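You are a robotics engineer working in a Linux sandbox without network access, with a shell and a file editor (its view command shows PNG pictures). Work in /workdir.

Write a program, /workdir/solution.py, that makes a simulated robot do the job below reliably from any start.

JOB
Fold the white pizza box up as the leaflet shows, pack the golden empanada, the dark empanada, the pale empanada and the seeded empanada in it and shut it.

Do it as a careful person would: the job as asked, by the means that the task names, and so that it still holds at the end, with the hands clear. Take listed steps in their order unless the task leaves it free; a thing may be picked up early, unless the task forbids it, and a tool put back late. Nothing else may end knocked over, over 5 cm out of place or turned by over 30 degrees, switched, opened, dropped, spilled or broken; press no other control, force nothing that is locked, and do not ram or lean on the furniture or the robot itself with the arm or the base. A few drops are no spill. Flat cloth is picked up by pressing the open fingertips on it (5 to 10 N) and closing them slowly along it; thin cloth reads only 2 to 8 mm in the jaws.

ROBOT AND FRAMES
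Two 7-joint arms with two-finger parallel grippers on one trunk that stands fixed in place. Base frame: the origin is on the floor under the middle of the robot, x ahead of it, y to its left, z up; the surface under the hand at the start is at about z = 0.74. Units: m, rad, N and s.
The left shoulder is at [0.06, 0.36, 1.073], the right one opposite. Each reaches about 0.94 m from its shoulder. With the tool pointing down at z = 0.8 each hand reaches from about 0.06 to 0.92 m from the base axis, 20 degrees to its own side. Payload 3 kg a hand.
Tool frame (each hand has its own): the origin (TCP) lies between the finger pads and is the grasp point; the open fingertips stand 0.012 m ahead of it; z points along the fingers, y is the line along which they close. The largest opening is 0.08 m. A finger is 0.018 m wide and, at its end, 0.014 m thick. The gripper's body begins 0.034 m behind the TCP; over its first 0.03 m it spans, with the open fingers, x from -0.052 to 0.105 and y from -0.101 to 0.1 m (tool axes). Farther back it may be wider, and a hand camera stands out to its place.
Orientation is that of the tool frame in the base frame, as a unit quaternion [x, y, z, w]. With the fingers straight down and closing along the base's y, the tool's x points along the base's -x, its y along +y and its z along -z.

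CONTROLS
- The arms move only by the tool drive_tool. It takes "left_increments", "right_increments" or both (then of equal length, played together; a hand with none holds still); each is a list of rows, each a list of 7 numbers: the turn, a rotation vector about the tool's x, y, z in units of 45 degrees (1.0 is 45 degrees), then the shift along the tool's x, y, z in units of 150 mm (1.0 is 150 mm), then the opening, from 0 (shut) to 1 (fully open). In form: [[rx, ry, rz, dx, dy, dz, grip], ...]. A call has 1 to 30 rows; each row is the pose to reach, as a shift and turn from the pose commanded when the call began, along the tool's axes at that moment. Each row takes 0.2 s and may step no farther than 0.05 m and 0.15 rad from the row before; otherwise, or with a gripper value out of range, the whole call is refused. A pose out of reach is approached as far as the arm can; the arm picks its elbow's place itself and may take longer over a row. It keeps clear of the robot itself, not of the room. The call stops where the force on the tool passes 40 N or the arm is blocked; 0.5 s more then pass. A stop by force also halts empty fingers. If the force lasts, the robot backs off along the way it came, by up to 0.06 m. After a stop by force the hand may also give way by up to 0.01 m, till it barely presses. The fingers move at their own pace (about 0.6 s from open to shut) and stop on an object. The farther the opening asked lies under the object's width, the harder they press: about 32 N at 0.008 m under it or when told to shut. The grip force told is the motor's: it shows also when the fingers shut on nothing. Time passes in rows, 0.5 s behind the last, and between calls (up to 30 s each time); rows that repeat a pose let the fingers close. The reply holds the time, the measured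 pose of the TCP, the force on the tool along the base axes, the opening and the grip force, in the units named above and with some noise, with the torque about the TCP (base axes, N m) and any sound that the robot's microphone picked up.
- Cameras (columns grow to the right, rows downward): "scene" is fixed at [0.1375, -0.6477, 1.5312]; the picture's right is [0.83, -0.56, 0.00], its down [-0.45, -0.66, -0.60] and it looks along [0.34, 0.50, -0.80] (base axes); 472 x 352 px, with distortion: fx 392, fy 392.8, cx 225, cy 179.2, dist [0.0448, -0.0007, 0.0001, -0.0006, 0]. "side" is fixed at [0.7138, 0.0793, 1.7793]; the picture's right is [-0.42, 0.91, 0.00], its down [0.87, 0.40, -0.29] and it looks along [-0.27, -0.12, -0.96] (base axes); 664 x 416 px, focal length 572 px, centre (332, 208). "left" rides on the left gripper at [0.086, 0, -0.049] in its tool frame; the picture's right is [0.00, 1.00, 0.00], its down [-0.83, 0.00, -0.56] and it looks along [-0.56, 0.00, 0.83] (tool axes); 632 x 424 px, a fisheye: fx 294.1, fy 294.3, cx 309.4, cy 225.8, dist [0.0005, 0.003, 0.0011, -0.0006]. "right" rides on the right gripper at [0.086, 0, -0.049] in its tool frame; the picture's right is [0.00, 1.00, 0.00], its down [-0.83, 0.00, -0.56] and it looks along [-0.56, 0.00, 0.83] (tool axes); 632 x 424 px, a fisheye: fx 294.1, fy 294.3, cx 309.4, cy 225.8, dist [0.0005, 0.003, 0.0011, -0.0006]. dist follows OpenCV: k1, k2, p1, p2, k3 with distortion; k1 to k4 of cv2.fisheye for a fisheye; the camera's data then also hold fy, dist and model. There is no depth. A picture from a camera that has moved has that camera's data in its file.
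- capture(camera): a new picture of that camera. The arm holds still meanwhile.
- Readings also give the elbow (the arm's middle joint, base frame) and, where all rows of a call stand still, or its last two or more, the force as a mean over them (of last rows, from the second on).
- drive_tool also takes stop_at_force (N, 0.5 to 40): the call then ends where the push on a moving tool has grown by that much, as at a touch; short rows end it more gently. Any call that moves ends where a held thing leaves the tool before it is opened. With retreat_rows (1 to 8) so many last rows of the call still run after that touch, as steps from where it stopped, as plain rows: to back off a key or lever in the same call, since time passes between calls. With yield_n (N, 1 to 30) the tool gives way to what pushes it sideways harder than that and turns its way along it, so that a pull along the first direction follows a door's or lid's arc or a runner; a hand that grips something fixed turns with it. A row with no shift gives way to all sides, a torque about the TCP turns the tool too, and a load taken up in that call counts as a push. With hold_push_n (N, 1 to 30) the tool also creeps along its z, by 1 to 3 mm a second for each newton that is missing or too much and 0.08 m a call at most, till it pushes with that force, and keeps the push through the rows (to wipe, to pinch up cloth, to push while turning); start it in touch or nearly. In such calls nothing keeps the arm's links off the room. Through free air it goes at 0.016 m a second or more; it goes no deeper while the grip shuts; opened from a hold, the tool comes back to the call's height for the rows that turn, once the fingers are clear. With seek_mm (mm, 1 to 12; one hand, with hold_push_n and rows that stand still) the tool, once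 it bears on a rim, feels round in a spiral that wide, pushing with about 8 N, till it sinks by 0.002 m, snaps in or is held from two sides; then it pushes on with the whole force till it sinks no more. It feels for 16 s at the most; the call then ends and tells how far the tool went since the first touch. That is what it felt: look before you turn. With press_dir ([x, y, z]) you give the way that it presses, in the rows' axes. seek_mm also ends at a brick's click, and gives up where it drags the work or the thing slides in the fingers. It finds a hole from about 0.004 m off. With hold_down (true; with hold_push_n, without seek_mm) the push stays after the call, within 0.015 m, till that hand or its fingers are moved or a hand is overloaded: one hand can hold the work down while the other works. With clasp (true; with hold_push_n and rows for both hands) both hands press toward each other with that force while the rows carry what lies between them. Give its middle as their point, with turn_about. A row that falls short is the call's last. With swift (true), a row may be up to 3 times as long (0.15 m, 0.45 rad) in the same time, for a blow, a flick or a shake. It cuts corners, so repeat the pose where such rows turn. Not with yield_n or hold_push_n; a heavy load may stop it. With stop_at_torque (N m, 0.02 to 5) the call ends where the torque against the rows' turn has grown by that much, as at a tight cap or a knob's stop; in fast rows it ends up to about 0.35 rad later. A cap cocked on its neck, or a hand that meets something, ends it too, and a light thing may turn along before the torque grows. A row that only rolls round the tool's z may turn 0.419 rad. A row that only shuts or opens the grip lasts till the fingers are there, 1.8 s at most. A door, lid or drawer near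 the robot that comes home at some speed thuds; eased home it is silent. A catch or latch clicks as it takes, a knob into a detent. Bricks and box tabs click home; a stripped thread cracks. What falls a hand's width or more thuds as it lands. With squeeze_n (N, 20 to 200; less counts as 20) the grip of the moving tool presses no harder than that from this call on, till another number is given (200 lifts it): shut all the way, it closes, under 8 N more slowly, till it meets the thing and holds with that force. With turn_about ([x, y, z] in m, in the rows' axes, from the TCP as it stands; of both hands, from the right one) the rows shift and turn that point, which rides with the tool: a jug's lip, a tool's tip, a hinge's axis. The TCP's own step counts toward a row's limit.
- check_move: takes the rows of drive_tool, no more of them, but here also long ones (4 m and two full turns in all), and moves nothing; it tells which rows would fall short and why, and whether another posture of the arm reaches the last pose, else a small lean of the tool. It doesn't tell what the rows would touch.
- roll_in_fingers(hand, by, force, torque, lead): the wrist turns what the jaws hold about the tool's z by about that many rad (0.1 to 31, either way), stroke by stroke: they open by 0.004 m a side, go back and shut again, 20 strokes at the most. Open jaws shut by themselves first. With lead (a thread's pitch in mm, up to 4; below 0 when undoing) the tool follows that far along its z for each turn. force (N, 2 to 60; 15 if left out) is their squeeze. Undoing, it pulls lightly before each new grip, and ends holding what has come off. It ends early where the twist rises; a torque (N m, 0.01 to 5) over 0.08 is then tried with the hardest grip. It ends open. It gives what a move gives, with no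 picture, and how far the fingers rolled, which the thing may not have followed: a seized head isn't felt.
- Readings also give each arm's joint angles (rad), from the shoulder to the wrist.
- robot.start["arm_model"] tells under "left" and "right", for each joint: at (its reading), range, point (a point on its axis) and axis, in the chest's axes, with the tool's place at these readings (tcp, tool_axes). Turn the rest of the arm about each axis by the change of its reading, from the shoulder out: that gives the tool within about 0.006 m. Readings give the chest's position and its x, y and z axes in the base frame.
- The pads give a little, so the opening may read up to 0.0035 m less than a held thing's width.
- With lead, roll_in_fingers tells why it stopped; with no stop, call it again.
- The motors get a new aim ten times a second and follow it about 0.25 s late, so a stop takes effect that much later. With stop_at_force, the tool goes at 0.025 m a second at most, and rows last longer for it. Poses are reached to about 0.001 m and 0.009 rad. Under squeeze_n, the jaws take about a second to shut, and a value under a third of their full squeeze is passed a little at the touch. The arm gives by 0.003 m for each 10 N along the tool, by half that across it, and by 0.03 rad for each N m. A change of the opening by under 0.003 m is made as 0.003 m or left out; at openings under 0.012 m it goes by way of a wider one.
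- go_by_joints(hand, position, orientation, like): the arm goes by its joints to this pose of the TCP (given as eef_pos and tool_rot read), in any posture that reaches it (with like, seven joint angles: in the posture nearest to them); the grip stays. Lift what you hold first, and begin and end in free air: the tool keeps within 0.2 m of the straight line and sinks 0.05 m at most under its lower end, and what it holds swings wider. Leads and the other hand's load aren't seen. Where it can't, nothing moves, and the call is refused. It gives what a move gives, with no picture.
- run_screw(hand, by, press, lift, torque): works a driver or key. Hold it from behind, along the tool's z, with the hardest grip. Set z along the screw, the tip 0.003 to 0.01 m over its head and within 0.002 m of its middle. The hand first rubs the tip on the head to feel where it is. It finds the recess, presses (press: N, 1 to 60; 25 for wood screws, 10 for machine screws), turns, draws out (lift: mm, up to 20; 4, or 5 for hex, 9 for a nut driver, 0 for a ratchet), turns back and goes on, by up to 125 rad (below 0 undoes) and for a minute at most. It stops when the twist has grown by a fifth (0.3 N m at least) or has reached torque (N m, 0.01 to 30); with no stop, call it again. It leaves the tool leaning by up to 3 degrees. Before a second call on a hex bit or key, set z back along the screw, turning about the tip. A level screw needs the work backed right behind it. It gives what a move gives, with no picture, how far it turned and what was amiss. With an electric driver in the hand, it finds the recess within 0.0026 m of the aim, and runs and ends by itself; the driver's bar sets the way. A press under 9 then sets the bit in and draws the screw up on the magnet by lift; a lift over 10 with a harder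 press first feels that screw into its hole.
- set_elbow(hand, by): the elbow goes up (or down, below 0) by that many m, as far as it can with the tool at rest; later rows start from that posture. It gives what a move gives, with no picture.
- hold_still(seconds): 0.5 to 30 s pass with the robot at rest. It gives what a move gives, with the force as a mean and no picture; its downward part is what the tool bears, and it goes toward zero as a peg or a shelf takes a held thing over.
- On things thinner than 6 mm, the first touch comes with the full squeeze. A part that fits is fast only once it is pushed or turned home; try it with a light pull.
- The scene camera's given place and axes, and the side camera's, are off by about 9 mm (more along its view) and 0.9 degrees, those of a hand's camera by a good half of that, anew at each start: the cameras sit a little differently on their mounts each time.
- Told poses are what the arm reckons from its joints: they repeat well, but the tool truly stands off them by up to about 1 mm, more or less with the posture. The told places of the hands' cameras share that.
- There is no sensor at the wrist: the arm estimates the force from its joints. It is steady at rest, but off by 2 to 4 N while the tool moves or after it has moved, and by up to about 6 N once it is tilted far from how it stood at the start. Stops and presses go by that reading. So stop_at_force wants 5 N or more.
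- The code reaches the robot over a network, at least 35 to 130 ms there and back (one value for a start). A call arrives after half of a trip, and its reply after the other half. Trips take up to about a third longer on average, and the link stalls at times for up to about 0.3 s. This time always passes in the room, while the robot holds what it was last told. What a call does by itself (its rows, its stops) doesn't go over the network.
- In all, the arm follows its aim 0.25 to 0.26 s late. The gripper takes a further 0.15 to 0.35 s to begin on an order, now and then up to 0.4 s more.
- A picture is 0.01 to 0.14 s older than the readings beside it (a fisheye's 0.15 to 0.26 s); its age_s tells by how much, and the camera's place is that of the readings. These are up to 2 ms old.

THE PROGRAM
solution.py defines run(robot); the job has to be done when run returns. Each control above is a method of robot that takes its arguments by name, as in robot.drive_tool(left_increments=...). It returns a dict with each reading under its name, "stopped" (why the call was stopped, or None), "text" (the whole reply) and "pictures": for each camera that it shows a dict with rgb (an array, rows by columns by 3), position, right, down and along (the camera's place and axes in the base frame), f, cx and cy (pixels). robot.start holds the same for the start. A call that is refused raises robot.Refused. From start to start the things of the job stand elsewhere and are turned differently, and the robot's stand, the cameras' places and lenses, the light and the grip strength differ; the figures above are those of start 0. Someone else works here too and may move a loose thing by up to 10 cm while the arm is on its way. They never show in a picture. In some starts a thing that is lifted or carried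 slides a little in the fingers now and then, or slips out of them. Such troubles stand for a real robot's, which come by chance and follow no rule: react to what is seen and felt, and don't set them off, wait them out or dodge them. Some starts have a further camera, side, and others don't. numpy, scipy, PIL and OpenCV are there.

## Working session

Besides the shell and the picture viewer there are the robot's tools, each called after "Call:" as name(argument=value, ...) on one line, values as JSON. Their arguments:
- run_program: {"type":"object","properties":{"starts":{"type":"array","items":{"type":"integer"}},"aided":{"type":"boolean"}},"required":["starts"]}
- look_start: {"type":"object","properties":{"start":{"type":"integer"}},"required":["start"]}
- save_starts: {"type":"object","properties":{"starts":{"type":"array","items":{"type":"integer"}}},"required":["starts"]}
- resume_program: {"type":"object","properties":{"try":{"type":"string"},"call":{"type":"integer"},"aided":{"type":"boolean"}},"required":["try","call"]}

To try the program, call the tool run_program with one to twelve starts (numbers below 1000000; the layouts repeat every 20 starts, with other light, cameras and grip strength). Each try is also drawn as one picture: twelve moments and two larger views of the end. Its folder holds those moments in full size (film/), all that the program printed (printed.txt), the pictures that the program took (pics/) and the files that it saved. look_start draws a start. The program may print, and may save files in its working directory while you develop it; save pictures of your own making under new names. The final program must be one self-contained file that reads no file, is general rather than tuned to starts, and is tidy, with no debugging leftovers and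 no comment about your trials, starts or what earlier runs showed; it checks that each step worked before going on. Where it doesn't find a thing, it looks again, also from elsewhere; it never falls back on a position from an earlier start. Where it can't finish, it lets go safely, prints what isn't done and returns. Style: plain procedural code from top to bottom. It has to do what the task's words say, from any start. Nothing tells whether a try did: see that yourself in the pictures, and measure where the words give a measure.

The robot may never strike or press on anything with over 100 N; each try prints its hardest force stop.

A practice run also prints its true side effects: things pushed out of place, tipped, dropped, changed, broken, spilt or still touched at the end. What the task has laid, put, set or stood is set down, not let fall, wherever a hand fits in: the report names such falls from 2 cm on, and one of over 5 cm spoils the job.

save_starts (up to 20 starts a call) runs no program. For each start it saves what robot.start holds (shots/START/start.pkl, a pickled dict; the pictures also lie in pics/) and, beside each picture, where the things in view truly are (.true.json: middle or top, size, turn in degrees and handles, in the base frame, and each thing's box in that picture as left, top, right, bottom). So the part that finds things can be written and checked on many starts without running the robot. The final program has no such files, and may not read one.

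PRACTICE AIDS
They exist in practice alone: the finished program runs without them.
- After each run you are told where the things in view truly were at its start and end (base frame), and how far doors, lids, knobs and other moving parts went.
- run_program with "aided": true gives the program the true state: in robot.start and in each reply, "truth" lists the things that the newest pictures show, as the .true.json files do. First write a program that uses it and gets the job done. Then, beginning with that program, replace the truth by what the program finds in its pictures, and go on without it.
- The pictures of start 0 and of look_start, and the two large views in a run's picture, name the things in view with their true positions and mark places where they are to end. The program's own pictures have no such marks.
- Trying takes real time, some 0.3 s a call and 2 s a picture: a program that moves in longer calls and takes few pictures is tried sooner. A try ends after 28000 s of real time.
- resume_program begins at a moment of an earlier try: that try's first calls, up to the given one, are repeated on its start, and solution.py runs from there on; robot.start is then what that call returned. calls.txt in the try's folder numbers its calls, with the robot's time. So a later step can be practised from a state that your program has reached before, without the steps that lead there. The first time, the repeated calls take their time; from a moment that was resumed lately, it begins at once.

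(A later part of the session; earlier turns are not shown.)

```bash
cd /workdir; cat build.sh; cat src/a_head.py src/b_move.py src/c_model.py
```

```text
#!/bin/bash
# usage: build.sh final | dev [extra files...]   (RESUME=path/state_N.pkl)
cd /workdir/src; cat [a-c]_*.py d_see.py [e-z]_*.py > ../solution.py
if [ "$1" != final ]; then shift; echo "RESUME = '$RESUME'" >> ../solution.py; cat dev_hook.py "$@" >> ../solution.py; fi
cd ..; python3 -m py_compile solution.py; python3 -m pyflakes solution.py 2>/dev/null | grep -v redefinition; wc -l solution.py
"""Fold the pizza box as the leaflet shows, pack the four empanadas and shut the lid.

Lengths are in m and angles in degrees. The box frame lies on the table under the middle of the
box's floor: Y runs toward the lid, X toward the side wall that is to face the robot.
"""
from contextlib import suppress
from types import SimpleNamespace

import cv2
import numpy as np
from scipy.optimize import least_squares
from scipy.spatial.transform import Rotation

TABLE = 0.74
CARD = 0.003
WALL_TOP = 0.055
SPRING_BACK = 0.565
X, Y, Z = np.eye(3)
HANDS = ('left', 'right')
SHOULDER = {'left': np.array([0.06, 0.36]), 'right': np.array([0.06, -0.36])}
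PARK = {'left': np.array([0.40, 0.36, 1.04]), 'right': np.array([0.44, -0.55, 1.04])}
CAMERA = np.array([0.086, 0, -0.049])
TIP = 0.012
FINGER = 0.014
HALF_FINGER = 0.009
OPEN = 0.08
STIFFNESS = 2700
STAND_EDGE = 0.163
LEAFLET_WIDTH = 0.42
LEAFLET_SLOPE = 1.37
BOARD_TOP = 0.014
BOARD = np.array([(x * 0.08, y * 0.13, BOARD_TOP) for x, y in ((1, 1), (-1, 1), (-1, -1), (1, -1))])

S = SimpleNamespace()


class Trouble(Exception):
    """A step did not go as planned."""


# ---------------------------------------------------------------- frames and motion

def turn(axis, degrees):
    return cv2.Rodrigues(np.asarray(axis, float) * np.radians(degrees))[0]


def wrap(degrees):
    return (degrees + 180) % 360 - 180


def heading(vector):
    return np.degrees(np.arctan2(vector[1], vector[0]))


def posture(yaw=0, pitch=0, roll=0):
    """Fingers down, the camera toward yaw; pitch leans the hand toward its camera, roll toward its y."""
    return turn(Z, yaw) @ np.diag([1.0, -1, -1]) @ turn(Y, -pitch) @ turn(X, roll)


def box_axes():
    return turn(Z, S.box[2])


def to_base(point):
    return np.array([S.box[0], S.box[1], TABLE]) + np.asarray(point, float) @ box_axes().T


def to_box(point):
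    return (np.asarray(point, float) - [S.box[0], S.box[1], TABLE]) @ box_axes()


def on_box(point, rotation, contact=(0, 0, TIP), opening=None):
    """The tool pose that brings a point of the tool to a point of the box."""
    rotation = box_axes() @ rotation
    return to_base(point) - rotation @ contact, rotation, opening


def tool(hand):
    return np.array(S.reply[hand + '_eef_pos']), Rotation.from_quat(S.reply[hand + '_tool_rot']).as_matrix()


def tool_point(hand, contact):
    position, rotation = tool(hand)
    return to_box(position + rotation @ contact)


def force(hand):
    return np.array(S.reply[hand + '_ft_force']) @ box_axes()


def wait(seconds):
    S.reply = S.robot.hold_still(seconds=seconds)
    S.clicks += S.reply['text'].count('click')


def fill_in(paths, step):
    """Rows for each hand that run through its poses (position, rotation, opening) in step with the other."""
    rows = {hand: [S.aim[hand]] for hand in paths}
    for poses in zip(*paths.values()):
        legs = {}
        for hand, pose in zip(paths, poses):
            start = rows[hand][-1]
            end = [old if new is None else new for old, new in zip(start, pose)]
            legs[hand] = start, end, Rotation.from_matrix(start[1].T @ end[1]).as_rotvec()
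        count = max(max(np.linalg.norm(end[0] - start[0]) / step, np.linalg.norm(spin) / 0.14)
                    for start, end, spin in legs.values())
        count = max(1, int(np.ceil(count - 1e-6)))
        for hand, (start, end, spin) in legs.items():
            rows[hand] += [(start[0] + (end[0] - start[0]) * share,
                            start[1] @ Rotation.from_rotvec(spin * share).as_matrix(), end[2])
                           for share in np.arange(1, count + 1) / count]
    return {hand: poses[1:] for hand, poses in rows.items()}


def increment(origin, pose):
    spin = Rotation.from_matrix(origin[1].T @ pose[1]).as_rotvec() / np.radians(45)
    shift = (pose[0] - origin[0]) @ origin[1] / 0.15
    return [float(value) for value in (*spin, *shift, np.clip(pose[2] / OPEN, 0, 1))]


def drive(paths, step=0.04, **options):
    """Move the hands through their poses; None in a pose keeps that part. Returns why it stopped, if it did."""
    rows = fill_in(paths, step)
    for first in range(0, len(next(iter(rows.values()))), 30):
        part = {hand: poses[first:first + 30] for hand, poses in rows.items()}
        S.reply = S.robot.drive_tool(**options, **{
            hand + '_increments': [increment(S.aim[hand], pose) for pose in poses] for hand, poses in part.items()})
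        S.clicks += S.reply['text'].count('click')
        for hand, poses in part.items():
            short = S.reply['stopped'] or hand + ' hand out of reach' in S.reply['text']
            S.aim[hand] = (*tool(hand), poses[-1][2]) if short else poses[-1]
        if S.reply['stopped']:
            return S.reply['stopped']
    return None


def move(hand, *poses, step=0.04, **options):
    stopped = drive({hand: poses}, step, **options)
    if stopped:
        raise Trouble(f'the {hand} hand was stopped: {stopped}')


def follow(hand, poses):
    """A move with card lying loose between the pads: where it comes off one, the call ends, and the move goes on."""
    while poses and (stopped := drive({hand: poses})):
        if 'left the tool' not in stopped:
            raise Trouble(f'the {hand} hand was stopped: {stopped}')
        poses = poses[1 + np.argmin([np.linalg.norm(pose[0] - tool(hand)[0]) for pose in poses]):]


def shifted(hand, offset):
    """The hand's aim, shifted along the box's axes."""
    return S.aim[hand][0] + box_axes() @ offset, None, None


def grip(hand, opening):
    drive({hand: [(None, None, opening)]})


def reach(hand, *poses, step=0.04, **options):
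    """A move through free air that has to arrive."""
    goal = fill_in({hand: poses}, 1)[hand][-1]
    for _ in range(3):
        move(hand, *poses, step=step, **options)
        position, rotation = tool(hand)
        if (np.linalg.norm(position - goal[0]) < 0.0025
                and Rotation.from_matrix(rotation.T @ goal[1]).magnitude() < 0.025):
            return
        wait(0.5)
        S.aim[hand], poses = (*tool(hand), goal[2]), (goal,)
    raise Trouble(f'the {hand} hand does not reach its place')


def wrist_angle(hand, position, rotation):
    """The camera's heading, counted on the side of the wrist's dead zone that the wrist can turn through."""
    side = 1 if hand == 'left' else -1
    radial = heading(position[:2] - SHOULDER[hand])
    return radial + side * ((side * (heading(rotation[:, 0]) - radial) + 42) % 360 - 42)


def rise(hand, height):
    """Straight up, till the fingertips are that high over the table."""
    for _ in range(3):
        position, rotation = tool(hand)
        if np.linalg.norm(S.aim[hand][0] - position) > 0.02:
            S.aim[hand] = position, rotation, S.aim[hand][2]
        top = np.array([*S.aim[hand][0][:2], TABLE + height + TIP])
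        if position[2] > top[2] - 0.003 or not drive({hand: [(top, None, None)]}):
            return
    raise Trouble(f'the {hand} hand does not come free')


def fly(hand, pose, height=0.13):
    """Up, across and down to a pose; the wrist turns the way that its range allows."""
    rise(hand, height)
    start, end = S.aim[hand], np.array([*pose[0][:2], max(pose[0][2], TABLE + height + TIP)])
    first, last = wrist_angle(hand, *start[:2]), wrist_angle(hand, end, pose[1])
    lean = Rotation.from_matrix(start[1].T @ turn(Z, first - last) @ pose[1]).as_rotvec()
    path = [(start[0] + (end - start[0]) * share,
             turn(Z, (last - first) * share) @ start[1] @ Rotation.from_rotvec(lean * share).as_matrix(), pose[2])
            for share in (0.25, 0.5, 0.75, 1, 1)]
    reach(hand, *path, pose)


def park(hand, height=0.13):
    fly(hand, (PARK[hand], posture(180), None), height)


def viewpoint(place, height, yaw=180, pitch=-22):
    """The tool pose that holds the hand's camera that high over a place on the table."""
    rotation = posture(yaw, pitch)
    return np.array([place[0], place[1], TABLE + height]) - rotation @ CAMERA, rotation, OPEN


# ---------------------------------------------------------------- the box's shape

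def both_halves(half):
    return half + [(-x, y) for x, y in half[::-1]]


def cut_out():
    """Each panel of the flat blank: what it hangs on, its crease (a point, the way across it), its outline."""
    panels = {
        'floor': (None, (0, 0), (0, 0), both_halves([(0.1015, -0.0916), (0.1015, 0.0916)])),
        'front': ('floor', (0, -0.0916), (0, -1), both_halves([(0.1025, -0.1426), (0.1025, -0.0916)])),
        'top': ('front', (0, -0.1426), (0, -1), both_halves([(0.099, -0.1494), (0.099, -0.1426)])),
        'inner': ('top', (0, -0.1494), (0, -1), both_halves([
            (0.039, -0.1977), (0.039, -0.2003), (0.072, -0.2003), (0.072, -0.1977), (0.0955, -0.1977), (0.0985, -0.1494)])),
        'back': ('floor', (0, 0.0916), (0, 1), both_halves([(0.101, 0.0916), (0.101, 0.1425)])),
        'lid': ('back', (0, 0.1425), (0, 1), both_halves([(0.097, 0.1425), (0.097, 0.3155)])),
        'flap': ('lid', (0, 0.3155), (0, 1), both_halves([(0.0918, 0.3155), (0.0803, 0.359)]))}
    wall = [(0.1015, -0.088), (0.1523, -0.088), (0.1523, 0.088), (0.1015, 0.088)]
    ear = [(0.1045, 0.088), (0.1503, 0.088), (0.1503, 0.1285), (0.1405, 0.1475), (0.1045, 0.1475)]
    wing = [(0.097, 0.1497), (0.113, 0.156), (0.1255, 0.170), (0.1397, 0.1965), (0.1397, 0.2925), (0.097, 0.3085)]
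    for side, s in SIDES.items():
        panels[side + ' wall'] = 'floor', (s * 0.1015, 0), (s, 0), [(s * x, y) for x, y in wall]
        panels[side + ' wing'] = 'lid', (s * 0.097, 0), (s, 0), [(s * x, y) for x, y in wing]
        for end, e in ENDS.items():
            panels[f'{side} {end} ear'] = side + ' wall', (0, e * 0.088), (0, e), [(s * x, e * y) for x, y in ear]
    return {name: SimpleNamespace(parent=parent, crease=np.array([*crease, CARD / 2]), out=np.array([*out, 0.0]),
                                  outline=np.array([(*corner, CARD / 2) for corner in outline]))
            for name, (parent, crease, out, outline) in panels.items()}


SIDES = {'near': 1, 'far': -1}
ENDS = {'front': -1, 'back': 1}
PANELS = cut_out()
NUMBER = {name: number for number, name in enumerate(PANELS)}


def folded(angles):
    """The turns and the shifts that take the panels from the flat blank to where these crease angles put them."""
    places = {None: (np.eye(3), np.zeros(3))}
    for name, panel in PANELS.items():
        rotation, shift = places[panel.parent]
        bend = turn((panel.out[1], -panel.out[0], 0), angles[name])
        places[name] = rotation @ bend, shift + rotation @ (panel.crease - bend @ panel.crease)
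    return [np.array(column[1:]) for column in zip(*places.values())]


def on_panels(places, numbers, points):
    """Where points of the flat blank, each on the panel of that number, lie in the folded box."""
    return np.einsum('nij,nj->ni', places[0][numbers], points) + places[1][numbers]


def sides_of(outline):
    """Start, end and outward direction of each side of an outline, but for the tiny ones."""
    for start, end in zip(outline, np.roll(outline, -1, axis=0)):
        if np.linalg.norm(end - start) > 0.005:
            out = np.cross(end - start, Z) / np.linalg.norm(end - start)
            yield start, end, out * np.sign(out @ (start - outline.mean(0)))


def edge_pieces():
    """The flat blank's slots, cut edges and creases in short pieces. A crease's piece names two panels."""
    pieces = [(0, 0, np.array([s * x, -0.0841 - e * 0.0026, CARD / 2]), X * 0.007, Y * e)
              for s in (-1, 1) for x in (0.047, 0.065) for e in (-1, 1)]
    for name, panel in PANELS.items():
        hinged = [other for other in PANELS.values() if other.parent == name or other is panel and panel.parent]
        for start, end, out in sides_of(panel.outline):
            along = [other for other in hinged if np.abs((np.array([start, end]) - other.crease) @ other.out).max() < 1e-4]
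            if not along or along[0] is panel:
                count = max(1, round(np.linalg.norm(end - start) / 0.018))
                pieces += [(NUMBER[name], NUMBER[panel.parent if along else name], start + (end - start) * (k + 0.5) / count,
                            (end - start) * 0.4 / count, out) for k in range(count)]
    return SimpleNamespace(**dict(zip(('panels', 'beyond', 'middles', 'halves', 'outs'), map(np.array, zip(*pieces)))))


EDGES = edge_pieces()
BOUNDS = np.array([np.resize([(*out, -out @ start) for start, _, out in sides_of(panel.outline)], (10, 4))
                   for panel in PANELS.values()])
```

```bash
cd /workdir; cat src/d_see.py src/e_plan.py
```

```text
# ---------------------------------------------------------------- pictures

def take_in(hand, picture):
    gray = np.log(cv2.GaussianBlur(picture['rgb'].astype(np.float32).mean(2), (0, 0), 0.7) + 12)
    brown = np.log(cv2.GaussianBlur(picture['rgb'].astype(np.float32), (0, 0), 0.7) + 12) @ np.float32([1, 0, -1])
    return SimpleNamespace(hand=hand, rgb=picture['rgb'], gray=gray, brown=brown, position=np.array(picture['position']),
                           axes=np.array([picture[key] for key in ('right', 'down', 'along')]).T,
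                           focus=np.array([picture['f'], picture['fy']]), dist=picture['dist'],
                           centre=np.array([picture['cx'], picture['cy']]))


def snap(hand):
    wait(0.5)
    return take_in(hand, S.robot.capture(camera=hand)['pictures'][hand])


def camera(view):
    """The camera's place and axes, with the measured error of its mount."""
    mount = S.mount[view.hand]
    return view.position + view.axes @ mount[:3], view.axes @ Rotation.from_rotvec(mount[3:]).as_matrix()


def project(view, points):
    position, axes = camera(view)
    rays = (points - position) @ axes
    radius = np.hypot(rays[..., 0], rays[..., 1]) + 1e-12
    angle = np.arctan2(radius, rays[..., 2])
    bent = angle * np.polyval([*view.dist[::-1], 1], angle ** 2)
    return view.centre + view.focus * rays[..., :2] * (bent / radius)[..., None]


def in_picture(view, pixels):
    """Inside the lens's circle and clear of the hand's own fingers."""
    u, v = np.moveaxis((pixels - view.centre) / view.focus, -1, 0)
    fingers = v > np.where(np.abs(u) < 0.33, 0.55, 0.25)
    return (np.hypot(u, v) < 1.02) & ~fingers & (pixels.min(-1) > 4)


def sample(image, pixels):
    pixels = pixels.astype(np.float32)
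    flat = cv2.remap(image, pixels.reshape(len(pixels), -1, 2), None, cv2.INTER_LINEAR, borderMode=cv2.BORDER_REPLICATE)
    return flat.reshape(pixels.shape[:-1] + image.shape[2:])


def from_above(view, image, corner, size, cell, height):
    """The picture laid out on a level plane: rows run along the base's x, columns along its y."""
    rows, columns = np.mgrid[:size[0], :size[1]]
    pixels = project(view, np.dstack([corner[0] + rows * cell, corner[1] + columns * cell, rows * 0 + TABLE + height]))
    return sample(image, pixels), in_picture(view, pixels)


def hidden(points, eye, places):
    """Which points of the box's frame a panel hides from the eye."""
    rotations, shifts = places[0], places[1][:, None]
    near, far = (points - shifts) @ rotations - Z * CARD / 2, (eye - shifts) @ rotations - Z * CARD / 2
    share = near[..., 2] / (near[..., 2] - far[..., 2] + 1e-12)
    crossing = near + (far - near) * share[..., None]
    inside = (crossing @ BOUNDS[..., :3].transpose(0, 2, 1) + BOUNDS[:, None, :, 3]).max(2) < 0.001
    return (inside & (share < 1) & (share * np.linalg.norm(eye - points, axis=1) > 0.001)).any(0)


def edges_seen(view, angles, without=()):
    """The pieces of edge that the camera sees: cut edges, brown where it looks at the cut, and creases that turn away."""
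    places, eye = folded(angles), to_box(camera(view)[0])
    rotations = places[0][EDGES.panels]
    rays = np.einsum('nji,nj->ni', rotations, eye - places[1][EDGES.panels]) - EDGES.middles
    ranges = np.linalg.norm(rays, axis=1)
    facing = np.sign(np.einsum('ni,ni->n', places[0][:, :, 2], eye - places[1]) - CARD / 2)
    rims = np.cross(rays, EDGES.halves)
    rims *= (np.sign((rims * EDGES.outs).sum(1)) / np.linalg.norm(rims, axis=1))[:, None]
    cut = EDGES.panels == EDGES.beyond
    brown = cut & ((rays * EDGES.outs).sum(1) > 0.4 * ranges)
    flat = EDGES.middles + np.where(cut[:, None], Z * (facing[EDGES.panels] * ~brown)[:, None], rims) * CARD / 2
    points = on_panels(places, EDGES.panels, flat)
    keep = cut | (facing[EDGES.panels] != facing[EDGES.beyond]) & (points[:, 2] > 0.02)
    halves, outs = (np.einsum('nij,nj->ni', rotations, ways) for ways in (EDGES.halves, EDGES.outs))
    keep &= (outs[:, 2] > -0.7) & ~np.isin(EDGES.panels, [NUMBER[name] for name in without])
    keep[keep] = ~hidden(points[keep], eye, places) & in_picture(view, project(view, to_base(points[keep])))
    return SimpleNamespace(panels=EDGES.panels[keep], flat=flat[keep], points=points[keep], halves=halves[keep],
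                           outs=outs[keep], brown=brown[keep], units=np.maximum(0.3 / ranges[keep], 1))


def steps_across(view, seen, span):
    """How clearly each piece of edge shows, as a brown, fluted line or as a fall in brightness, at each offset from its place.

    Offsets count in pixels, but in millimetres or so for what is near."""
    pixels, ends, beyond = project(view, to_base(seen.points + [0 * seen.halves, seen.halves, seen.outs * 0.001]))
    along = ends - pixels
    across = along[:, ::-1] * [1, -1] / (np.linalg.norm(along, axis=1)[:, None] + 1e-9)
    across *= (np.where(((beyond - pixels) * across).sum(1) < 0, -1, 1) * seen.units)[:, None]
    offsets = np.arange(-span - 3, span + 3.1, 0.5)
    grid = (pixels[:, None, None] + along[:, None, None] * np.linspace(-1, 1, 9)[:, None, None]
            + across[:, None, None] * offsets[:, None])
    shades = sample(view.gray, grid)
    gray, cut = shades.mean(1), 0.6 * sample(view.brown, grid).mean(1) + 0.5 * np.abs(np.diff(shades, 2, 1)).mean(1)
    lines = cut[:, 6:-6] - np.maximum(cut[:, :-12], cut[:, 12:])
    return pixels, across, offsets[6:-6], np.where(seen.brown[:, None], lines, gray[:, 4:-8] - gray[:, 8:-4])


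def find_steps(view, seen, span):
    """Where each piece of edge shows in the picture, the measure of a miss across it, and how much that can be trusted."""
    pixels, across, offsets, falls = steps_across(view, seen, span)
    peaks = (falls[:, 1:-1] >= falls[:, :-2]) & (falls[:, 1:-1] > falls[:, 2:])
    merit = np.where(peaks, np.minimum(falls[:, 1:-1], 0.15), 0) / (1 + (offsets[1:-1] / span) ** 2)
    best = merit.argmax(1) + 1
    before, peak, after = (falls[np.arange(len(best)), best + k] for k in (-1, 0, 1))
    offset = offsets[best] + 0.25 * np.clip((before - after) / (before - 2 * peak + after - 1e-9), -2, 2)
    return (pixels + across * offset[:, None], across / seen.units[:, None] ** 2,
            np.clip((peak - 0.015) / 0.04, 0, 1) * (merit.max(1) > 0))


def support(view, angles, span):
    """For each piece of edge that would be seen with these crease angles, how clearly the picture has it (0 to 1)."""
    seen = edges_seen(view, angles)
    return np.clip((steps_across(view, seen, span)[3].max(1) - 0.02) / 0.05, 0, 1) if len(seen.points) else np.zeros(1)


def fit_box(views, spans, creases=(), mounts=(), without=()):
    """Fit the box's place, the creases named and the mounts of the cameras named. Returns the share of edges that fit."""
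    def apply(values):
        S.box = values[:3].copy()
        S.angles.update(zip(creases, values[3:]))
        S.mount.update(zip(mounts, values[3 + len(creases):].reshape(-1, 6).copy()))

    def misses(values):
        apply(values)
        places = folded(S.angles)
        return np.concatenate([
            ((project(view, to_base(on_panels(places, seen.panels, seen.flat))) - pixels) * across).sum(1) * trust
            for view, seen, (pixels, across, trust) in found] + [(values - first) / leeway])

    first = values = np.concatenate([S.box, [S.angles[name] for name in creases], *(S.mount[hand] for hand in mounts)])
    leeway = np.concatenate([(0.1, 0.1, 50), [12] * len(creases), np.repeat([0.01, 0.02] * len(mounts), 3)])
    for span in spans:
        found = [(view, seen, find_steps(view, seen, span))
                 for view in views for seen in [edges_seen(view, S.angles, without)] if len(seen.points)]
        if not found:
            return 0
        fit = least_squares(misses, values, loss='cauchy', f_scale=span / 6, x_scale='jac', ftol=1e-4)
        apply(values := fit.x)
    trust = np.concatenate([steps[2] for _, _, steps in found])
    return np.mean((trust > 0.3) & (np.abs(fit.fun[:len(trust)]) < 1.2 * trust))


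def search(view, points, outs, low, high, yaws, cell=0.004):
    """The place (x, y, yaw) between low and high where a shape's edges fit the picture best, bright side in."""
    margin = int(np.linalg.norm(points[:, :2], axis=1).max() / cell) + 2
    count = ((np.asarray(high) - low) / cell).astype(int) + 1
    levels, level_of = np.unique(np.round((points[:, 2] - CARD) / 0.012), return_inverse=True)
    maps = []
    for level in levels:
        gray, seen = from_above(view, view.gray, np.asarray(low) - margin * cell, 2 * (count + 2 * margin),
                                cell / 2, CARD + level * 0.012)
        slope = np.dstack(np.gradient(cv2.GaussianBlur(gray, (0, 0), 1)))
        slope *= (seen / (np.linalg.norm(slope, axis=2) + 0.012))[..., None]
        falls = np.array([cv2.blur(cv2.dilate(np.maximum(-slope @ turn(Z, way)[:2, 0], 0) ** 3, np.ones((5, 5))), (3, 3))
                          for way in range(0, 360, 15)])[:, ::2, ::2]
        maps.append(falls - falls.mean(0))
    best = -np.inf, None
    for yaw in yaws:
        cells = np.round(points @ turn(Z, yaw)[:2].T / cell).astype(int) + margin
        ways = np.round((heading(outs.T) + yaw) / 15).astype(int) % 24
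        score = sum(maps[level][way, row:row + count[0], column:column + count[1]]
                    for level, way, (row, column) in zip(level_of, ways, cells)) / len(points)
        if score.max() > best[0]:
            best = score.max(), np.array([*(low + cell * np.array(np.unravel_index(score.argmax(), score.shape))), yaw])
    return best


def along_sides(sides):
    """Points and outward directions along straight edges, each given as start, end and outward direction."""
    return (np.concatenate([np.linspace(start, end, 14)[1:-1] for start, end, _ in sides]),
            np.repeat([out for _, _, out in sides], 12, axis=0))


def find_leaflet(view):
    """The middle and the heading of the leaflet's foot; its own x runs up the slope."""
    foot, slope = Y * LEAFLET_WIDTH / 2, np.array([0.12, 0, 0.12 * LEAFLET_SLOPE])
    shape = along_sides([(-foot, foot, -X), (-foot, foot, -X), (foot, foot + slope, Y), (-foot, slope - foot, -Y)])
    return search(view, *shape, (0.5, -0.55), (0.98, 0.15), range(-40, 41, 2))


def find_board(view):
    points, outs = along_sides(list(sides_of(BOARD)))
    return search(view, points, -outs, (0.25, -0.1), (0.85, 0.55), range(0, 180, 3))


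def find_table_edge(view):
    """How far ahead the table begins: from there on the picture is grey."""
    colour, seen = from_above(view, view.rgb.astype(np.float32), (0.12, -0.7), (190, 450), 0.002, 0)
    ratio = colour / np.median(colour[160:][seen[160:]], axis=0)
    grey = (ratio.min(2) > 0.55) & (ratio.min(2) > 0.85 * ratio.max(2))
    bare = np.nonzero((grey & seen).sum(1) < 0.5 * seen.sum(1))[0]
    return 0.12 + 0.002 * (bare[-1] + 1) if len(bare) else 0.12


def beyond_rim(points):
    """How far points, given in an empanada's own frame, lie outside its outline."""
    x, y = points[..., 0], points[..., 1]
    return np.maximum((np.hypot(x / 0.0435, (y + 0.022) / 0.047) - 1) * 0.045, -0.022 - y)


def half_moon(yaw, cell):
    """An empanada's outline as a filter: its inside counts for, a band around it against."""
    beyond = beyond_rim(np.dstack(np.mgrid[-40:41, -40:41] * cell) @ turn(Z, yaw)[:2, :2])
    inside = np.clip(0.5 - beyond / cell, 0, 1)
    band = np.clip(0.5 - (beyond - 0.005) / cell, 0, 1) - inside
    return (inside / inside.sum() - band / band.sum()).astype(np.float32)


def find_empanadas(view, middle, extent, height=0.02):
    """The empanadas within that extent of a place: where each lies (x, y, yaw), its tint and how speckled it is."""
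    cell = 0.0015
    count = int(2 * (extent + 0.06) / cell)
    corner = np.asarray(middle[:2]) - count * cell / 2
    colour, seen = from_above(view, view.rgb.astype(np.float32), corner, (count, count), cell, height)
    pixels = view.rgb[40:260, 120:-120].reshape(-1, 3).astype(float)
    neutral = pixels[pixels.min(1) > np.maximum(0.76 * pixels.max(1), 0.3 * np.percentile(pixels, 90))]
    white = np.median(neutral / neutral.mean(1)[:, None], axis=0) * np.percentile(neutral.mean(1), 35)
    red, _, blue = np.moveaxis(colour / white, -1, 0)
    pastry = np.clip((red - blue - 0.5 * np.maximum(1.15 - red, 0) - 0.06) / 0.08, 0, 1)
    seen[corner[0] + cell * np.arange(count) < S.table_edge] = False
    pastry = np.where(seen, pastry, 0.5).astype(np.float32)
    yaws = np.arange(0, 360, 4)
    scores = np.array([cv2.filter2D(pastry, -1, half_moon(yaw, cell), borderType=cv2.BORDER_CONSTANT) for yaw in yaws])
    found = []
    while scores.max() > 0.5 and len(found) < 6:
        turned, row, column = np.unravel_index(scores.argmax(), scores.shape)
        place = np.array([*(corner + cell * np.array([row, column])), yaws[turned]])
        spot = np.dstack([*np.mgrid[-0.02:0.02:0.001, -0.014:0.01:0.001], np.full((40, 24), TABLE + height + 0.012)])
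        spot = project(view, spot @ turn(Z, place[2]).T + [*place[:2], 0])
        crust, shade = np.median(sample(view.rgb, spot) / white, axis=(0, 1)), sample(view.gray, spot)
        found.append(SimpleNamespace(place=place, tint=crust[1] / crust[0], score=scores.max(),
                                     specks=np.percentile(cv2.medianBlur(shade, 5) - shade, 98)))
        scores[:, np.hypot(*(np.mgrid[:count, :count] - np.array([row, column])[:, None, None])) < 0.04 / cell] = 0
    return found


# ---------------------------------------------------------------- where to work

def stage(low, best, high, hands, borne, then=None):
    """Where the arms can do a step (x, y, yaw), how far the hands stick out, and what the table has to bear."""
    return SimpleNamespace(low=np.array(low), best=np.array(best), high=np.array(high), then=then,
                           hands=np.array(hands, float), borne=np.array([(*point, 0) for point in borne]))


STAGES = {
    'near wall': stage((0.40, -0.30, 140), (0.49, -0.20, 152), (0.58, -0.10, 162),
                       [(0.19, 0, 0)], [(0.145, 0), (0.04, 0.12)], 'far wall'),
    'far wall': stage((0.40, -0.30, 140), (0.49, -0.20, 152), (0.58, -0.10, 162),
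                      [(-0.19, 0, 0), (-0.275, -0.03, 0.047), (-0.275, 0.03, 0.047)], [(0.08, 0), (0.04, 0.2)]),
    'near ears': stage((0.49, -0.30, 176), (0.52, -0.23, 182), (0.56, -0.12, 190),
                       [(0, -0.24, 0.06)], [(0.1, -0.09), (0.1, 0.09)], 'far ears'),
    'far ears': stage((0.42, -0.29, 170), (0.50, -0.23, 180), (0.54, -0.12, 186),
                      [(-0.21, -0.13, 0.07), (-0.21, 0.13, 0.07), (0, -0.24, 0.06)],
                      [(0.1, -0.09), (0.1, 0.09)], 'front'),
    'front': stage((0.42, -0.37, 166), (0.49, -0.27, 180), (0.56, -0.15, 190),
                   [(0, -0.28, 0), (-0.03, -0.34, 0.04), (0.03, -0.34, 0.04)],
                   [(0.07, -0.09), (0.07, 0.09), (0, -0.2)]),
    'near wing': stage((0.48, -0.16, 140), (0.54, -0.07, 154), (0.61, 0.02, 164),
                       [(0.175, 0.215, 0), (0.185, 0.215, 0.03)], [(0.135, 0.215)], 'far wing'),
    'far wing': stage((0.48, -0.16, 140), (0.54, -0.07, 154), (0.61, 0.02, 164),
                      [(-0.175, 0.215, 0), (-0.262, 0.185, 0.047), (-0.262, 0.245, 0.047)], [(0.07, 0.215)]),
    'lid': stage((0.44, -0.17, 178), (0.50, -0.08, 184), (0.56, 0.0, 192),
                 [(0, 0.48, 0), (-0.2, 0.26, 0.07), (0, -0.11, 0)],
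                 [(0.1, -0.09), (0.1, 0.09), (0.04, 0.35)])}


def in_frame(points, place):
    return (points - [place[0], place[1], 0]) @ turn(Z, place[2])


def cramp(xs, ys, yaw, points, borne):
    """For each x and y of the box: how far its points lack room, and how far the borne ones lack the table."""
    origins = np.stack(np.meshgrid(xs, ys, [0], indexing='ij'), -1)
    points, borne = origins + points @ turn(Z, yaw).T, origins + borne @ turn(Z, yaw).T
    u, v, z = np.moveaxis(in_frame(points, S.leaflet), -1, 0)
    leaflet = np.maximum((z - u * LEAFLET_SLOPE) / np.hypot(1, LEAFLET_SLOPE), np.abs(v) - LEAFLET_WIDTH / 2)
    u, v, z = np.moveaxis(in_frame(points, S.board), -1, 0)
    board = np.maximum(np.maximum(np.abs(u) - BOARD[0, 0], np.abs(v) - BOARD[0, 1]), z - 0.035)
    stand = np.maximum(points[..., 0] - STAND_EDGE, z - 0.02)
    return sum(weight * np.maximum(wanted - room.min(-1), 0) for weight, wanted, room in (
        (3, 0.016, leaflet), (2, 0.018, board), (1, 0.008, stand), (1, 0.015, borne[..., 0] - S.table_edge)))


def card_points():
    corners = [(NUMBER[name], corner) for name, panel in PANELS.items() for corner in panel.outline]
    return on_panels(folded(S.angles), *map(np.array, zip(*corners, *zip(EDGES.panels[::2], EDGES.middles[::2]))))


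def place_for(name):
    """Where the box should lie for a step, and if it can be for the next one; None if it does as well where it is."""
    def lack(step, xs, ys, yaws):
        return np.dstack([cramp(xs, ys, yaw, np.vstack([card, step.hands]), step.borne) for yaw in yaws])

    step, card = STAGES[name], card_points()
    grid = [np.arange(low, high + 1e-6, pace) for low, high, pace in zip(step.low, step.high, (0.005, 0.01, 2))]
    places, lacks = np.stack(np.meshgrid(*grid, indexing='ij'), -1), lack(step, *grid)
    cost = 300 * lacks + (((places - step.best) / (step.high - step.low)) ** 2).sum(-1)
    best = np.argmin(cost + 30 * lack(STAGES[step.then], *grid) if step.then else cost)
    here, slack = np.array([*S.box[:2], S.box[2] % 360]), np.array([0.006, 0.01, 2.5])
    if (np.all((here > step.low - slack) & (here < step.high + slack))
            and lack(step, *here[:, None]).item() < lacks.flat[best] + 0.014):
        return None
    return places.reshape(-1, 3)[best]


def way_to(goal):
    """Places from here to the goal that keep the card off the other things."""
    points, borne = card_points(), np.array([(0.0, 0, 0)])
    change = np.array([*(goal - S.box)[:2], wrap(goal[2] - S.box[2])])
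    count = int(max(np.linalg.norm(change[:2]) / 0.03, abs(change[2]) / 7.5)) + 1
    detours = np.arange(-0.12, 0.121, 0.004)
    way, last = [S.box.copy()], np.zeros(2)
    for k in range(1, count):
        x, y, yaw = S.box + change * k / count
        cost = cramp(x + detours, y + detours, yaw, points, borne) + 0.5 * (detours[:, None] ** 2 + detours ** 2)
        cost += 1.5 * ((detours[:, None] - last[0]) ** 2 + (detours - last[1]) ** 2)
        last = detours[list(np.unravel_index(cost.argmin(), cost.shape))]
        way.append(np.array([x + last[0], y + last[1], yaw]))
    return np.array(way + [S.box + change])
```

```bash
cd /workdir; cat src/f_look.py src/g_fold.py
```

```text
# ---------------------------------------------------------------- looking

WORK_AREA = (0.3, -0.5), (0.75, 0.15)
LOOK_OVER = {'front': -0.03, 'near wing': 0.16, 'far wing': 0.16, 'flap': 0.24}
FRONT_STANDS = [(front, *curl) for front in range(0, 93, 3)
                for curl in ((0, 0), (10, 10), (25, 25), (40, 45), (55, 60), (70, 80), (96, 63), (78, 101))]
LID_STANDS = [(back, 0) for back in range(0, 93, 2)] + [(back, lid) for back in range(34, 91, 4) for lid in range(2, 93, 3)]
SURVEY = {'right': (((0.44, -0.22), 0.42, 180, -22), ((0.45, -0.22), 0.42, 180, 0), ((0.46, -0.42), 0.33, 180, -22),
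                    ((0.48, -0.22), 0.33, 270, -15), ((0.48, -0.18), 0.33, 100, -15), ((0.46, 0.02), 0.33, 180, -22)),
          'left': (((0.50, 0.22), 0.42, 180, -22), ((0.46, -0.10), 0.40, 180, -22),
                   ((0.48, -0.10), 0.33, 80, -15), ((0.44, -0.22), 0.33, 225, -10))}


def ceiling():
    """How high the fingertips have to be to pass over the box."""
    return max(0.12, card_points()[:, 2].max() + 0.075)


def view_from(hand, place, height, yaw=180, pitch=-22):
    with suppress(Trouble):
        fly(hand, viewpoint(place, height, yaw, pitch), ceiling())
    return snap(hand)


def survey():
    """Find the table's edge, the leaflet, the board and the flat blank, and measure on it how the cameras sit."""
    for _ in range(3):
        views = {}
        for hand, places in SURVEY.items():
            park(other(hand), 0.26)
            views[hand] = [view_from(hand, *place) for place in places]
        park('left', 0.26)
        S.mount = {hand: np.zeros(6) for hand in HANDS}
        cut = EDGES.panels == EDGES.beyond
        _, S.box = max((search(view, EDGES.middles[cut] + Z * CARD / 2, EDGES.outs[cut], *WORK_AREA, range(0, 360, 2))
                        for view in (views['right'][0], views['left'][1])), key=lambda hit: hit[0])
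        if fit_box(views['right'] + views['left'], (12, 8, 5, 3, 3), mounts=HANDS) > 0.8:
            break
    else:
        raise Trouble('the flat box is not to be found')
    S.table_edge = find_table_edge(views['right'][0])
    _, S.leaflet = max(map(find_leaflet, (views['right'][1], views['left'][1])), key=lambda hit: hit[0])
    _, S.board = max(map(find_board, views['left'][:2]), key=lambda hit: hit[0])


def choose_angles(views, names, choices, span):
    """Set these creases to the choice that the pictures bear out best."""
    def merit(choice):
        return sum((support(view, {**S.angles, **dict(zip(names, choice))}, span) - 0.4).sum() for view in views)

    S.angles.update(zip(names, max(choices, key=merit)))


def hanging_on(name):
    """A panel and all that hang on it."""
    return [name] + [panel for child in PANELS if PANELS[child].parent == name for panel in hanging_on(child)] if name else []


def measure(views, loose):
    """Fit the box's place and creases to the pictures; the loose panel may stand anyhow. Returns the share that fits."""
    moving = hanging_on(loose)
    fit_box(views, (12, 8, 5), without=moving)
    if loose == 'back':
        moving = ['back', 'lid']
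        choose_angles(views, moving, LID_STANDS, 5)
        choose_angles(views, moving, [(back, lid) for back in S.angles['back'] + np.arange(-4, 4.1)
                                      for lid in S.angles['lid'] + np.arange(-4, 4.1) if back + lid < 183], 2)
    else:
        if loose == 'front':
            choose_angles(views, moving, FRONT_STANDS, 3)
        for name in moving:
            choose_angles(views, [name], np.arange(-30 if 'ear' in name else 0, 115, 1.5)[:, None], 1)
    return fit_box(views, (4, 3, 2), [name for name in PANELS if name in moving or S.angles[name] and name not in S.fast])


def seek_box(view, loose):
    """Search the whole picture for the box as it is folded now."""
    seen = edges_seen(view, S.angles, hanging_on(loose))
    level = np.abs(seen.halves[:, 2]) < 0.002
    away = np.where(seen.outs[:, 2:] > 0.7, seen.points - to_box(view.position), seen.outs)
    outs = np.cross(seen.halves, Z)
    outs *= np.sign((outs * away).sum(1))[:, None]
    S.box = search(view, seen.points[level], outs[level], *WORK_AREA, S.box[2] + np.arange(-70, 71, 2))[1]


def look(loose=None, hand='right'):
    """Measure from above where the box lies and how its creases stand; if it is not where it should be, seek it."""
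    for again in range(6):
        box, angles = S.box.copy(), dict(S.angles)
        over = to_base(Y * (LOOK_OVER.get(loose, 0.06) if hand == 'right' else 0))
        height, yaw = max(0.32 + 0.02 * again, ceiling() + 0.12), 90 + (S.box[2] + 90) % 180
        views = [view_from(hand, over, height, yaw)]
        if loose:
            views.append(view_from(hand, over + turn(Z, yaw) @ (0.14, -0.06, 0), height, yaw, -5))
        if measure(views, loose) > 0.7 - 0.02 * again:
            return views[0]
        S.box, S.angles = box, angles
        seek_box(view_from(hand, (0.48, -0.15), 0.5) if again % 2 else views[0], loose)
    raise Trouble('the box is not to be found')


def check_box(hand):
    """See from close by that the box has not moved, unless a look from above has just found it there again."""
    box, views = S.box.copy(), [snap(hand)]
    if len(edges_seen(views[0], S.angles).points) < 20:
        views.append(snap(other(hand)))
    before = np.concatenate([support(view, S.angles, 3) for view in views]).mean()
    after = fit_box(views, (8, 5, 3))
    shift, S.box = np.linalg.norm((S.box - box)[:2]), box
    if (before < 0.45 or shift > 0.006 and after > before + 0.1) and np.linalg.norm(box[:2] - S.doubted) > 0.003:
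        S.doubted = box[:2]
        raise Trouble('the box has moved')


def attempt(action, loose=None):
    """Try an action, take the hands away and see what has come of it."""
    try:
        action()
    except Trouble as trouble:
        print(trouble)
    let_go()
    look(loose)


def bring_to(stage):
    """Slide the box to where the arms can do that step."""
    for _ in range(6):
        goal = place_for(stage)
        if goal is None:
            return
        attempt(lambda: slide(way_to(goal)))
    raise Trouble(f'the box does not get to its place for the {stage}')


# ---------------------------------------------------------------- holding and sliding the box

def hover(hand, point, rotation, contact=(0, 0, TIP), opening=0):
    fly(hand, on_box((point[0], point[1], max(point[2] + 0.02, 0.075)), rotation, contact, opening), ceiling())


def come_down(hand, point, rotation, contact=(0, 0, TIP)):
    move(hand, on_box(point, rotation, contact), stop_at_force=10)


def press(hand, point, rotation, contact, newtons):
    """Come down on the card and press on it with about that force."""
    come_down(hand, point + Z * 0.005, rotation, contact)
    free = force(hand)[2]
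    move(hand, shifted(hand, -Z * (0.005 + 0.7 * newtons / STIFFNESS)), step=0.003)
    for _ in range(4):
        lack = newtons - (force(hand)[2] - free)
        if lack < max(0.15 * newtons, 1.5):
            return
        move(hand, shifted(hand, -Z * min(lack / STIFFNESS, 0.004)))
    raise Trouble(f'the {hand} hand feels no card under it')


def holding(hand, point, yaw, pitch, newtons, opening=0):
    """How a hand that leans out of the other's way holds the box down."""
    return SimpleNamespace(hand=hand, point=np.array(point), rotation=posture(yaw, pitch), newtons=newtons,
                           contact=np.array([HALF_FINGER * np.sign(pitch), 0, TIP]), opening=opening)


def ease(hand):
    """Let a hand that holds the box down press less hard."""
    move(hand, shifted(hand, Z * np.clip((force(hand)[2] - 17) / STIFFNESS, 0, 0.004)))


def other(hand):
    return HANDS[hand == 'left']


def take_places(holder, point, rotation, contact=(0, 0, TIP), opening=0):
    """One hand holds the box down; the other waits over a point and sees that the box is where it was."""
    for hand in ('right', 'left'):
        if hand == holder.hand:
            hover(hand, holder.point, holder.rotation, holder.contact, holder.opening)
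        else:
            hover(hand, point, rotation, contact, opening)
    press(holder.hand, holder.point, holder.rotation, holder.contact, holder.newtons)
    check_box(other(holder.hand))


def let_go():
    """Both hands come away from the box, the left one to its parking place."""
    for hand in HANDS:
        width = S.reply[hand + '_width']
        if width > 0.002 and S.aim[hand][2] < width - 0.0015:
            drive({hand: [(None, None, width + 0.016)]})
    for hand in sorted(HANDS, key=lambda hand: -tool(hand)[0][2]):
        rise(hand, ceiling())
    park('left', ceiling())


def slide(way):
    """Slide the box along a way, or its first part: by a wall if one stands, else with both hands pressed on it."""
    way = way[np.abs(way[:, 2] - way[0, 2]) < 55]
    if S.angles['near wall'] > 60:
        hands, lean = ['right'], turn(Y, 90 - S.angles['near wall'])
        handle = PANELS['near wall'].crease + lean @ Z * 0.032, lean @ posture(90)
        hover('right', *handle, opening=0.04)
        check_box('right')
        come_down('right', *handle)
        grip('right', 0)
        move('right', shifted('right', Z * 0.001))
    else:
        hands, twist = HANDS, 180 - (way[0, 2] + way[-1, 2]) / 2
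        left, right = (turn(Z, twist) @ (s * 0.045, -s * 0.118, CARD) for s in (1, -1))
        take_places(holding('left', left, twist, 0, 6), right, posture(twist))
        press('right', right, posture(twist), Z * TIP, 6)
    grips = {hand: (to_box(S.aim[hand][0]), box_axes().T @ S.aim[hand][1]) for hand in hands}
    paths = {hand: [] for hand in hands}
    for S.box in way[1:]:
        for hand in hands:
            paths[hand].append(on_box(*grips[hand], contact=(0, 0, 0)))
    if drive(paths, step=0.003 if hands == HANDS else 0.012):
        raise Trouble('the box does not slide')


# ---------------------------------------------------------------- folding

FOLDS = {
    'near wall': (0, -90, holding('right', (-0.055, 0, CARD), 0, -40, 26)),
    'far wall': (0, 90, holding('left', (0.038, 0, CARD), 0, 20, 26)),
    'near wing': (0.215, -90, holding('right', (-0.05, 0.215, CARD), 0, -40, 26)),
    'far wing': (0.215, 90, holding('left', (0.038, 0.215, CARD), 0, 20, 26)),
    'flap': (0, 0, holding('left', (0, 0.185, CARD), -90, 22, 26))}
FRONT_HOME = {'front': 90, 'top': 81, 'inner': 98, 'near front ear': 90, 'far front ear': 90}


def lift_edge(hand, crease, out, length, rotation, contact, newtons, angle):
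    """Press a finger's back against the edge of a lying panel, slide it down to the table, and take the edge up
    along its arc. Returns the crease as felt."""
    def spot(beyond, height):
        return on_box(crease + out * (length + beyond) + Z * height, rotation, contact)

    rotation = rotation @ turn(X, 2 * np.sign(contact[1]))
    press(hand, crease + out * (length - 0.012) + Z * CARD, rotation, contact, 8)
    top = tool_point(hand, contact)[2]
    move(hand, spot(-0.012, top + 0.004), spot(0.006, top + 0.004), spot(0.006, top - 0.002), step=0.006)
    for _ in range(3):
        miss = top - 0.002 - tool_point(hand, contact)[2]
        if abs(miss) < 0.0003:
            break
        move(hand, shifted(hand, Z * miss))
    free = force(hand) @ out
    if drive({hand: [shifted(hand, -out * 0.012)], other(hand): [shifted(other(hand), out * 0.003)]}, step=0.004):
        raise Trouble('the finger is stopped short of the edge')
    for _ in range(4):
        push = force(hand) @ out - free
        if push > newtons - 1.5:
            break
        move(hand, shifted(hand, -out * min(0.004, (newtons - push) / 1200)))
    else:
        raise Trouble('the finger finds no edge')
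    felt = tool_point(hand, contact) * [1, 1, 0] - out * length
    radius = length - (to_box(tool(hand)[0]) - to_box(S.aim[hand][0])) @ out
    arc = [shifted(hand, radius * (out * (np.cos(a) - 1) + Z * np.sin(a))) for a in np.radians(np.arange(0, angle + 1, 5))]
    move(hand, shifted(hand, Z * (top - CARD - tool_point(hand, contact)[2] - push / STIFFNESS)), step=0.003)
    move(hand, *arc)
    return felt


def fold_up(name, angle):
    """Fold a wall, a wing or the flap over to that angle and hold it there, so that it springs back upright."""
    place, yaw, holder = FOLDS[name]
    hand, panel, rotation, rest = other(holder.hand), PANELS[name], posture(yaw), S.angles[name]
    out, crease = panel.out, panel.crease * [1, 1, 0] + Y * place
    length = ((panel.outline - panel.crease) @ out).max()
    back = np.array([0, FINGER, TIP])

    def on_face(degrees, opening=None):
        """The fingertip on the panel's outer face. Past upright the fingers open, which keeps the hands apart."""
        radius, (sine, cosine) = length - 0.011, (np.sin(np.radians(degrees)), np.cos(np.radians(degrees)))
        opening = opening or min(OPEN, max(0, -2.4 * radius * cosine))
        point = crease + out * (radius * cosine + CARD / 2 * sine) + Z * (radius * sine + CARD / 2 * (1 - cosine))
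        return on_box(point, rotation, back + Y * opening / 2, opening)

    def on_edge(degrees, beyond):
        sine, cosine = np.sin(np.radians(degrees)), np.cos(np.radians(degrees))
        return crease + out * (length * cosine + beyond) + Z * max(length * sine - 0.008, 0.002)

    if rest < 6:
        take_places(holder, crease + out * (length - 0.012), rotation, back)
        crease = lift_edge(hand, crease, out, length, rotation, back, 12, 65)
    else:
        take_places(holder, on_edge(min(rest, 90), 0.012), rotation, back)
        come_down(hand, on_edge(min(rest, 90), 0.012), rotation, back)
        move(hand, *(on_box(on_edge(degrees, -0.002), rotation, back) for degrees in np.arange(min(rest, 65), 66, 5)))
    move(hand, *map(on_face, np.repeat((85, *np.linspace(99, angle, 7)), 2)), step=0.006)
    wait(8)
    move(hand, *(on_face(degrees, S.aim[hand][2]) for degrees in np.arange(angle - 10, 0.6 * angle - 18, -10)))
    S.angles[name] = SPRING_BACK * angle


def fold_ear(name, angle):
    """Take an ear by its faces and turn it about its crease; hold it there, so that it springs back square."""
    side, end, _ = name.split()
    s, e = SIDES[side], ENDS[end]
    holder = (holding('right', (0, 0.135, CARD), -90, -40, 20, OPEN) if end == 'front' else
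              holding('left', (0, -0.135, CARD), -90, 25, 20, OPEN))
    hand, rest = other(holder.hand), S.angles[name]
    yaw = -90 if end == 'front' or side == 'near' else 90

    def on_ear(degrees):
        """The pads on the ear. As it turns they lean its wall inward, which the turning would else drag out."""
        lean = turn(Y, s * (90 - np.interp(degrees, (rest + 10, 90, 140), (S.angles[side + ' wall'], 92, 97))))
        swing = lean @ turn(Z, s * e * degrees)
        crease = PANELS[side + ' wall'].crease + Y * e * 0.088 + lean @ Z * 0.027
        return crease + swing @ Y * e * 0.044, swing @ posture(yaw)

    take_places(holder, *on_ear(rest), opening=0.04)
    come_down(hand, *on_ear(rest))
    grip(hand, 0.005)
    follow(hand, [on_box(*on_ear(degrees)) for degrees in np.linspace(rest, angle, 24)[1:]])
    wait(8)
    S.angles[name] = SPRING_BACK * angle
    follow(hand, [on_box(*on_ear(degrees)) for degrees in np.linspace(angle, 0.6 * angle - 5, 10)[1:]])
    grip(hand, 0.02)


def over_front(y, z, roll, opening, touch):
    """The left hand across the front wall, with its inner finger's back or pad, or its outer finger's pad, at a point."""
    offset = {'back': -opening / 2 - FINGER, 'pad': -opening / 2, 'outer pad': opening / 2}[touch]
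    return on_box((0, y, z), posture(0, 0, roll), (0, offset, TIP), opening)


def raise_front():
    """Stand the front wall up by its free end, and bend its top and the inner wall over."""
    crease, length, back = PANELS['front'].crease * [1, 1, 0], 0.106, np.array([0, -FINGER, TIP])
    if S.angles['front'] < 12:
        crease = lift_edge('left', crease, -Y, length, posture(), back, 8, 70)
        wait(3)
        move('left', *(on_box(crease + (length + 0.004) * turn(X, -degrees) @ -Y + Z * 0.0015, posture(), back)
                       for degrees in (60, 50)))
        move('left', shifted('left', Z * 0.04))
    ease('right')
    arc = []
    for degrees in (27, 35, 45, 55, 65, 75, 82, 88, 91):
        sine, cosine, overlap = np.sin(np.radians(degrees)), np.cos(np.radians(degrees)), 0.017 - degrees * 8e-5
        arc.append(over_front(-0.0916 - length * cosine - CARD / 2 * sine - overlap * 0.17 * (degrees < 80),
                              CARD / 2 + length * sine - overlap, 10, 0.045, 'back'))
    reach('left', over_front(-0.205, 0.13, 10, 0.045, 'back'))
    move('left', over_front(-0.2, 0.035, 10, 0.045, 'back'), stop_at_force=10)
    move('left', *arc, step=0.008)
    wait(6)
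    for pose in ((-0.087, 0.095, 20), (-0.076, 0.092, 30), (-0.068, 0.085, 35)):
        move('left', over_front(*pose, 0.045, 'back'), step=0.008)
    for pose in ((-0.077, 0.071, 35), (-0.076, 0.064, 30), (-0.075, 0.057, 20)):
        move('left', over_front(*pose, 0.045, 'pad'), step=0.008)


def push_front_up():
    """Stand the front wall up again where its top and the inner wall are bent over already."""
    def on_wall(degrees, beyond=0):
        return over_front(*(PANELS['front'].crease + turn(X, -degrees) @ (0, -0.04, -CARD / 2) - Y * beyond)[1:],
                          35, 0.045, 'outer pad')

    rest = S.angles['front'] - 5
    reach('left', (on_wall(rest, 0.012)[0] + Z * 0.1, *on_wall(rest)[1:]))
    move('left', on_wall(rest, 0.012), stop_at_force=10)
    move('left', *map(on_wall, np.linspace(rest, 88, 6)), step=0.008)
    move('left', over_front(-0.094, 0.036, 20, 0.03, 'outer pad'), step=0.008)


def fold_front():
    """Raise the front wall, roll its top and the inner wall over the ears, and rock the tabs into their slots."""
    holder = holding('right', (0, 0.086, CARD), -90, -50, 24 if S.angles['front'] < 12 else 16, 0.032)
    take_places(holder, np.array((0, -0.1856, 0)), posture(), (0, -FINGER, TIP))
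    if S.angles['front'] < 84:
        push_front_up() if S.angles['top'] + S.angles['inner'] > 75 else raise_front()
        S.angles.update(front=50, top=50, inner=60)
        for pose in ((-0.074, 0.05, 10, 0.036), (-0.073, 0.04, 0, 0.03), (-0.073, 0.028, 0, 0.03), (-0.073, 0.016, 0, 0.024)):
            move('left', over_front(*pose, 'pad'), step=0.008)
    else:
        reach('left', over_front(-0.103, 0.08, 0, 0.03, 'outer pad'))
        move('left', over_front(-0.103, 0.016, 0, 0.03, 'outer pad'), stop_at_force=10)
    move('left', over_front(-0.094, 0.015, 0, 0.016, 'outer pad'), step=0.008)
    closed = 0
    for _ in range(9):
        for roll in (6, 0, -4, -8, 0):
            move('left', (*over_front(-0.0933, 0.0155, roll, S.reply['left_width'], 'outer pad')[:2], 0), step=0.004)
        closed += S.reply['left_width'] < 0.0102
        if S.clicks >= 2 or closed > 2:
            break
    if not closed and S.clicks < 2:
        raise Trouble('the inner wall does not go home')
    move('left', over_front(-0.103, 0.017, 0, 0.03, 'outer pad'))
    S.angles.update(FRONT_HOME)
    for place, newtons in ((0, 12), (0.055, 22), (-0.055, 22), (0, 30)):
        rise('left', 0.07)
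        reach('left', on_box((place, -0.088, 0.07), posture(), opening=0))
        press('left', np.array((place, -0.088, WALL_TOP)), posture(), Z * TIP, newtons)
        wait(1)
        if S.clicks >= 2:
            return
```

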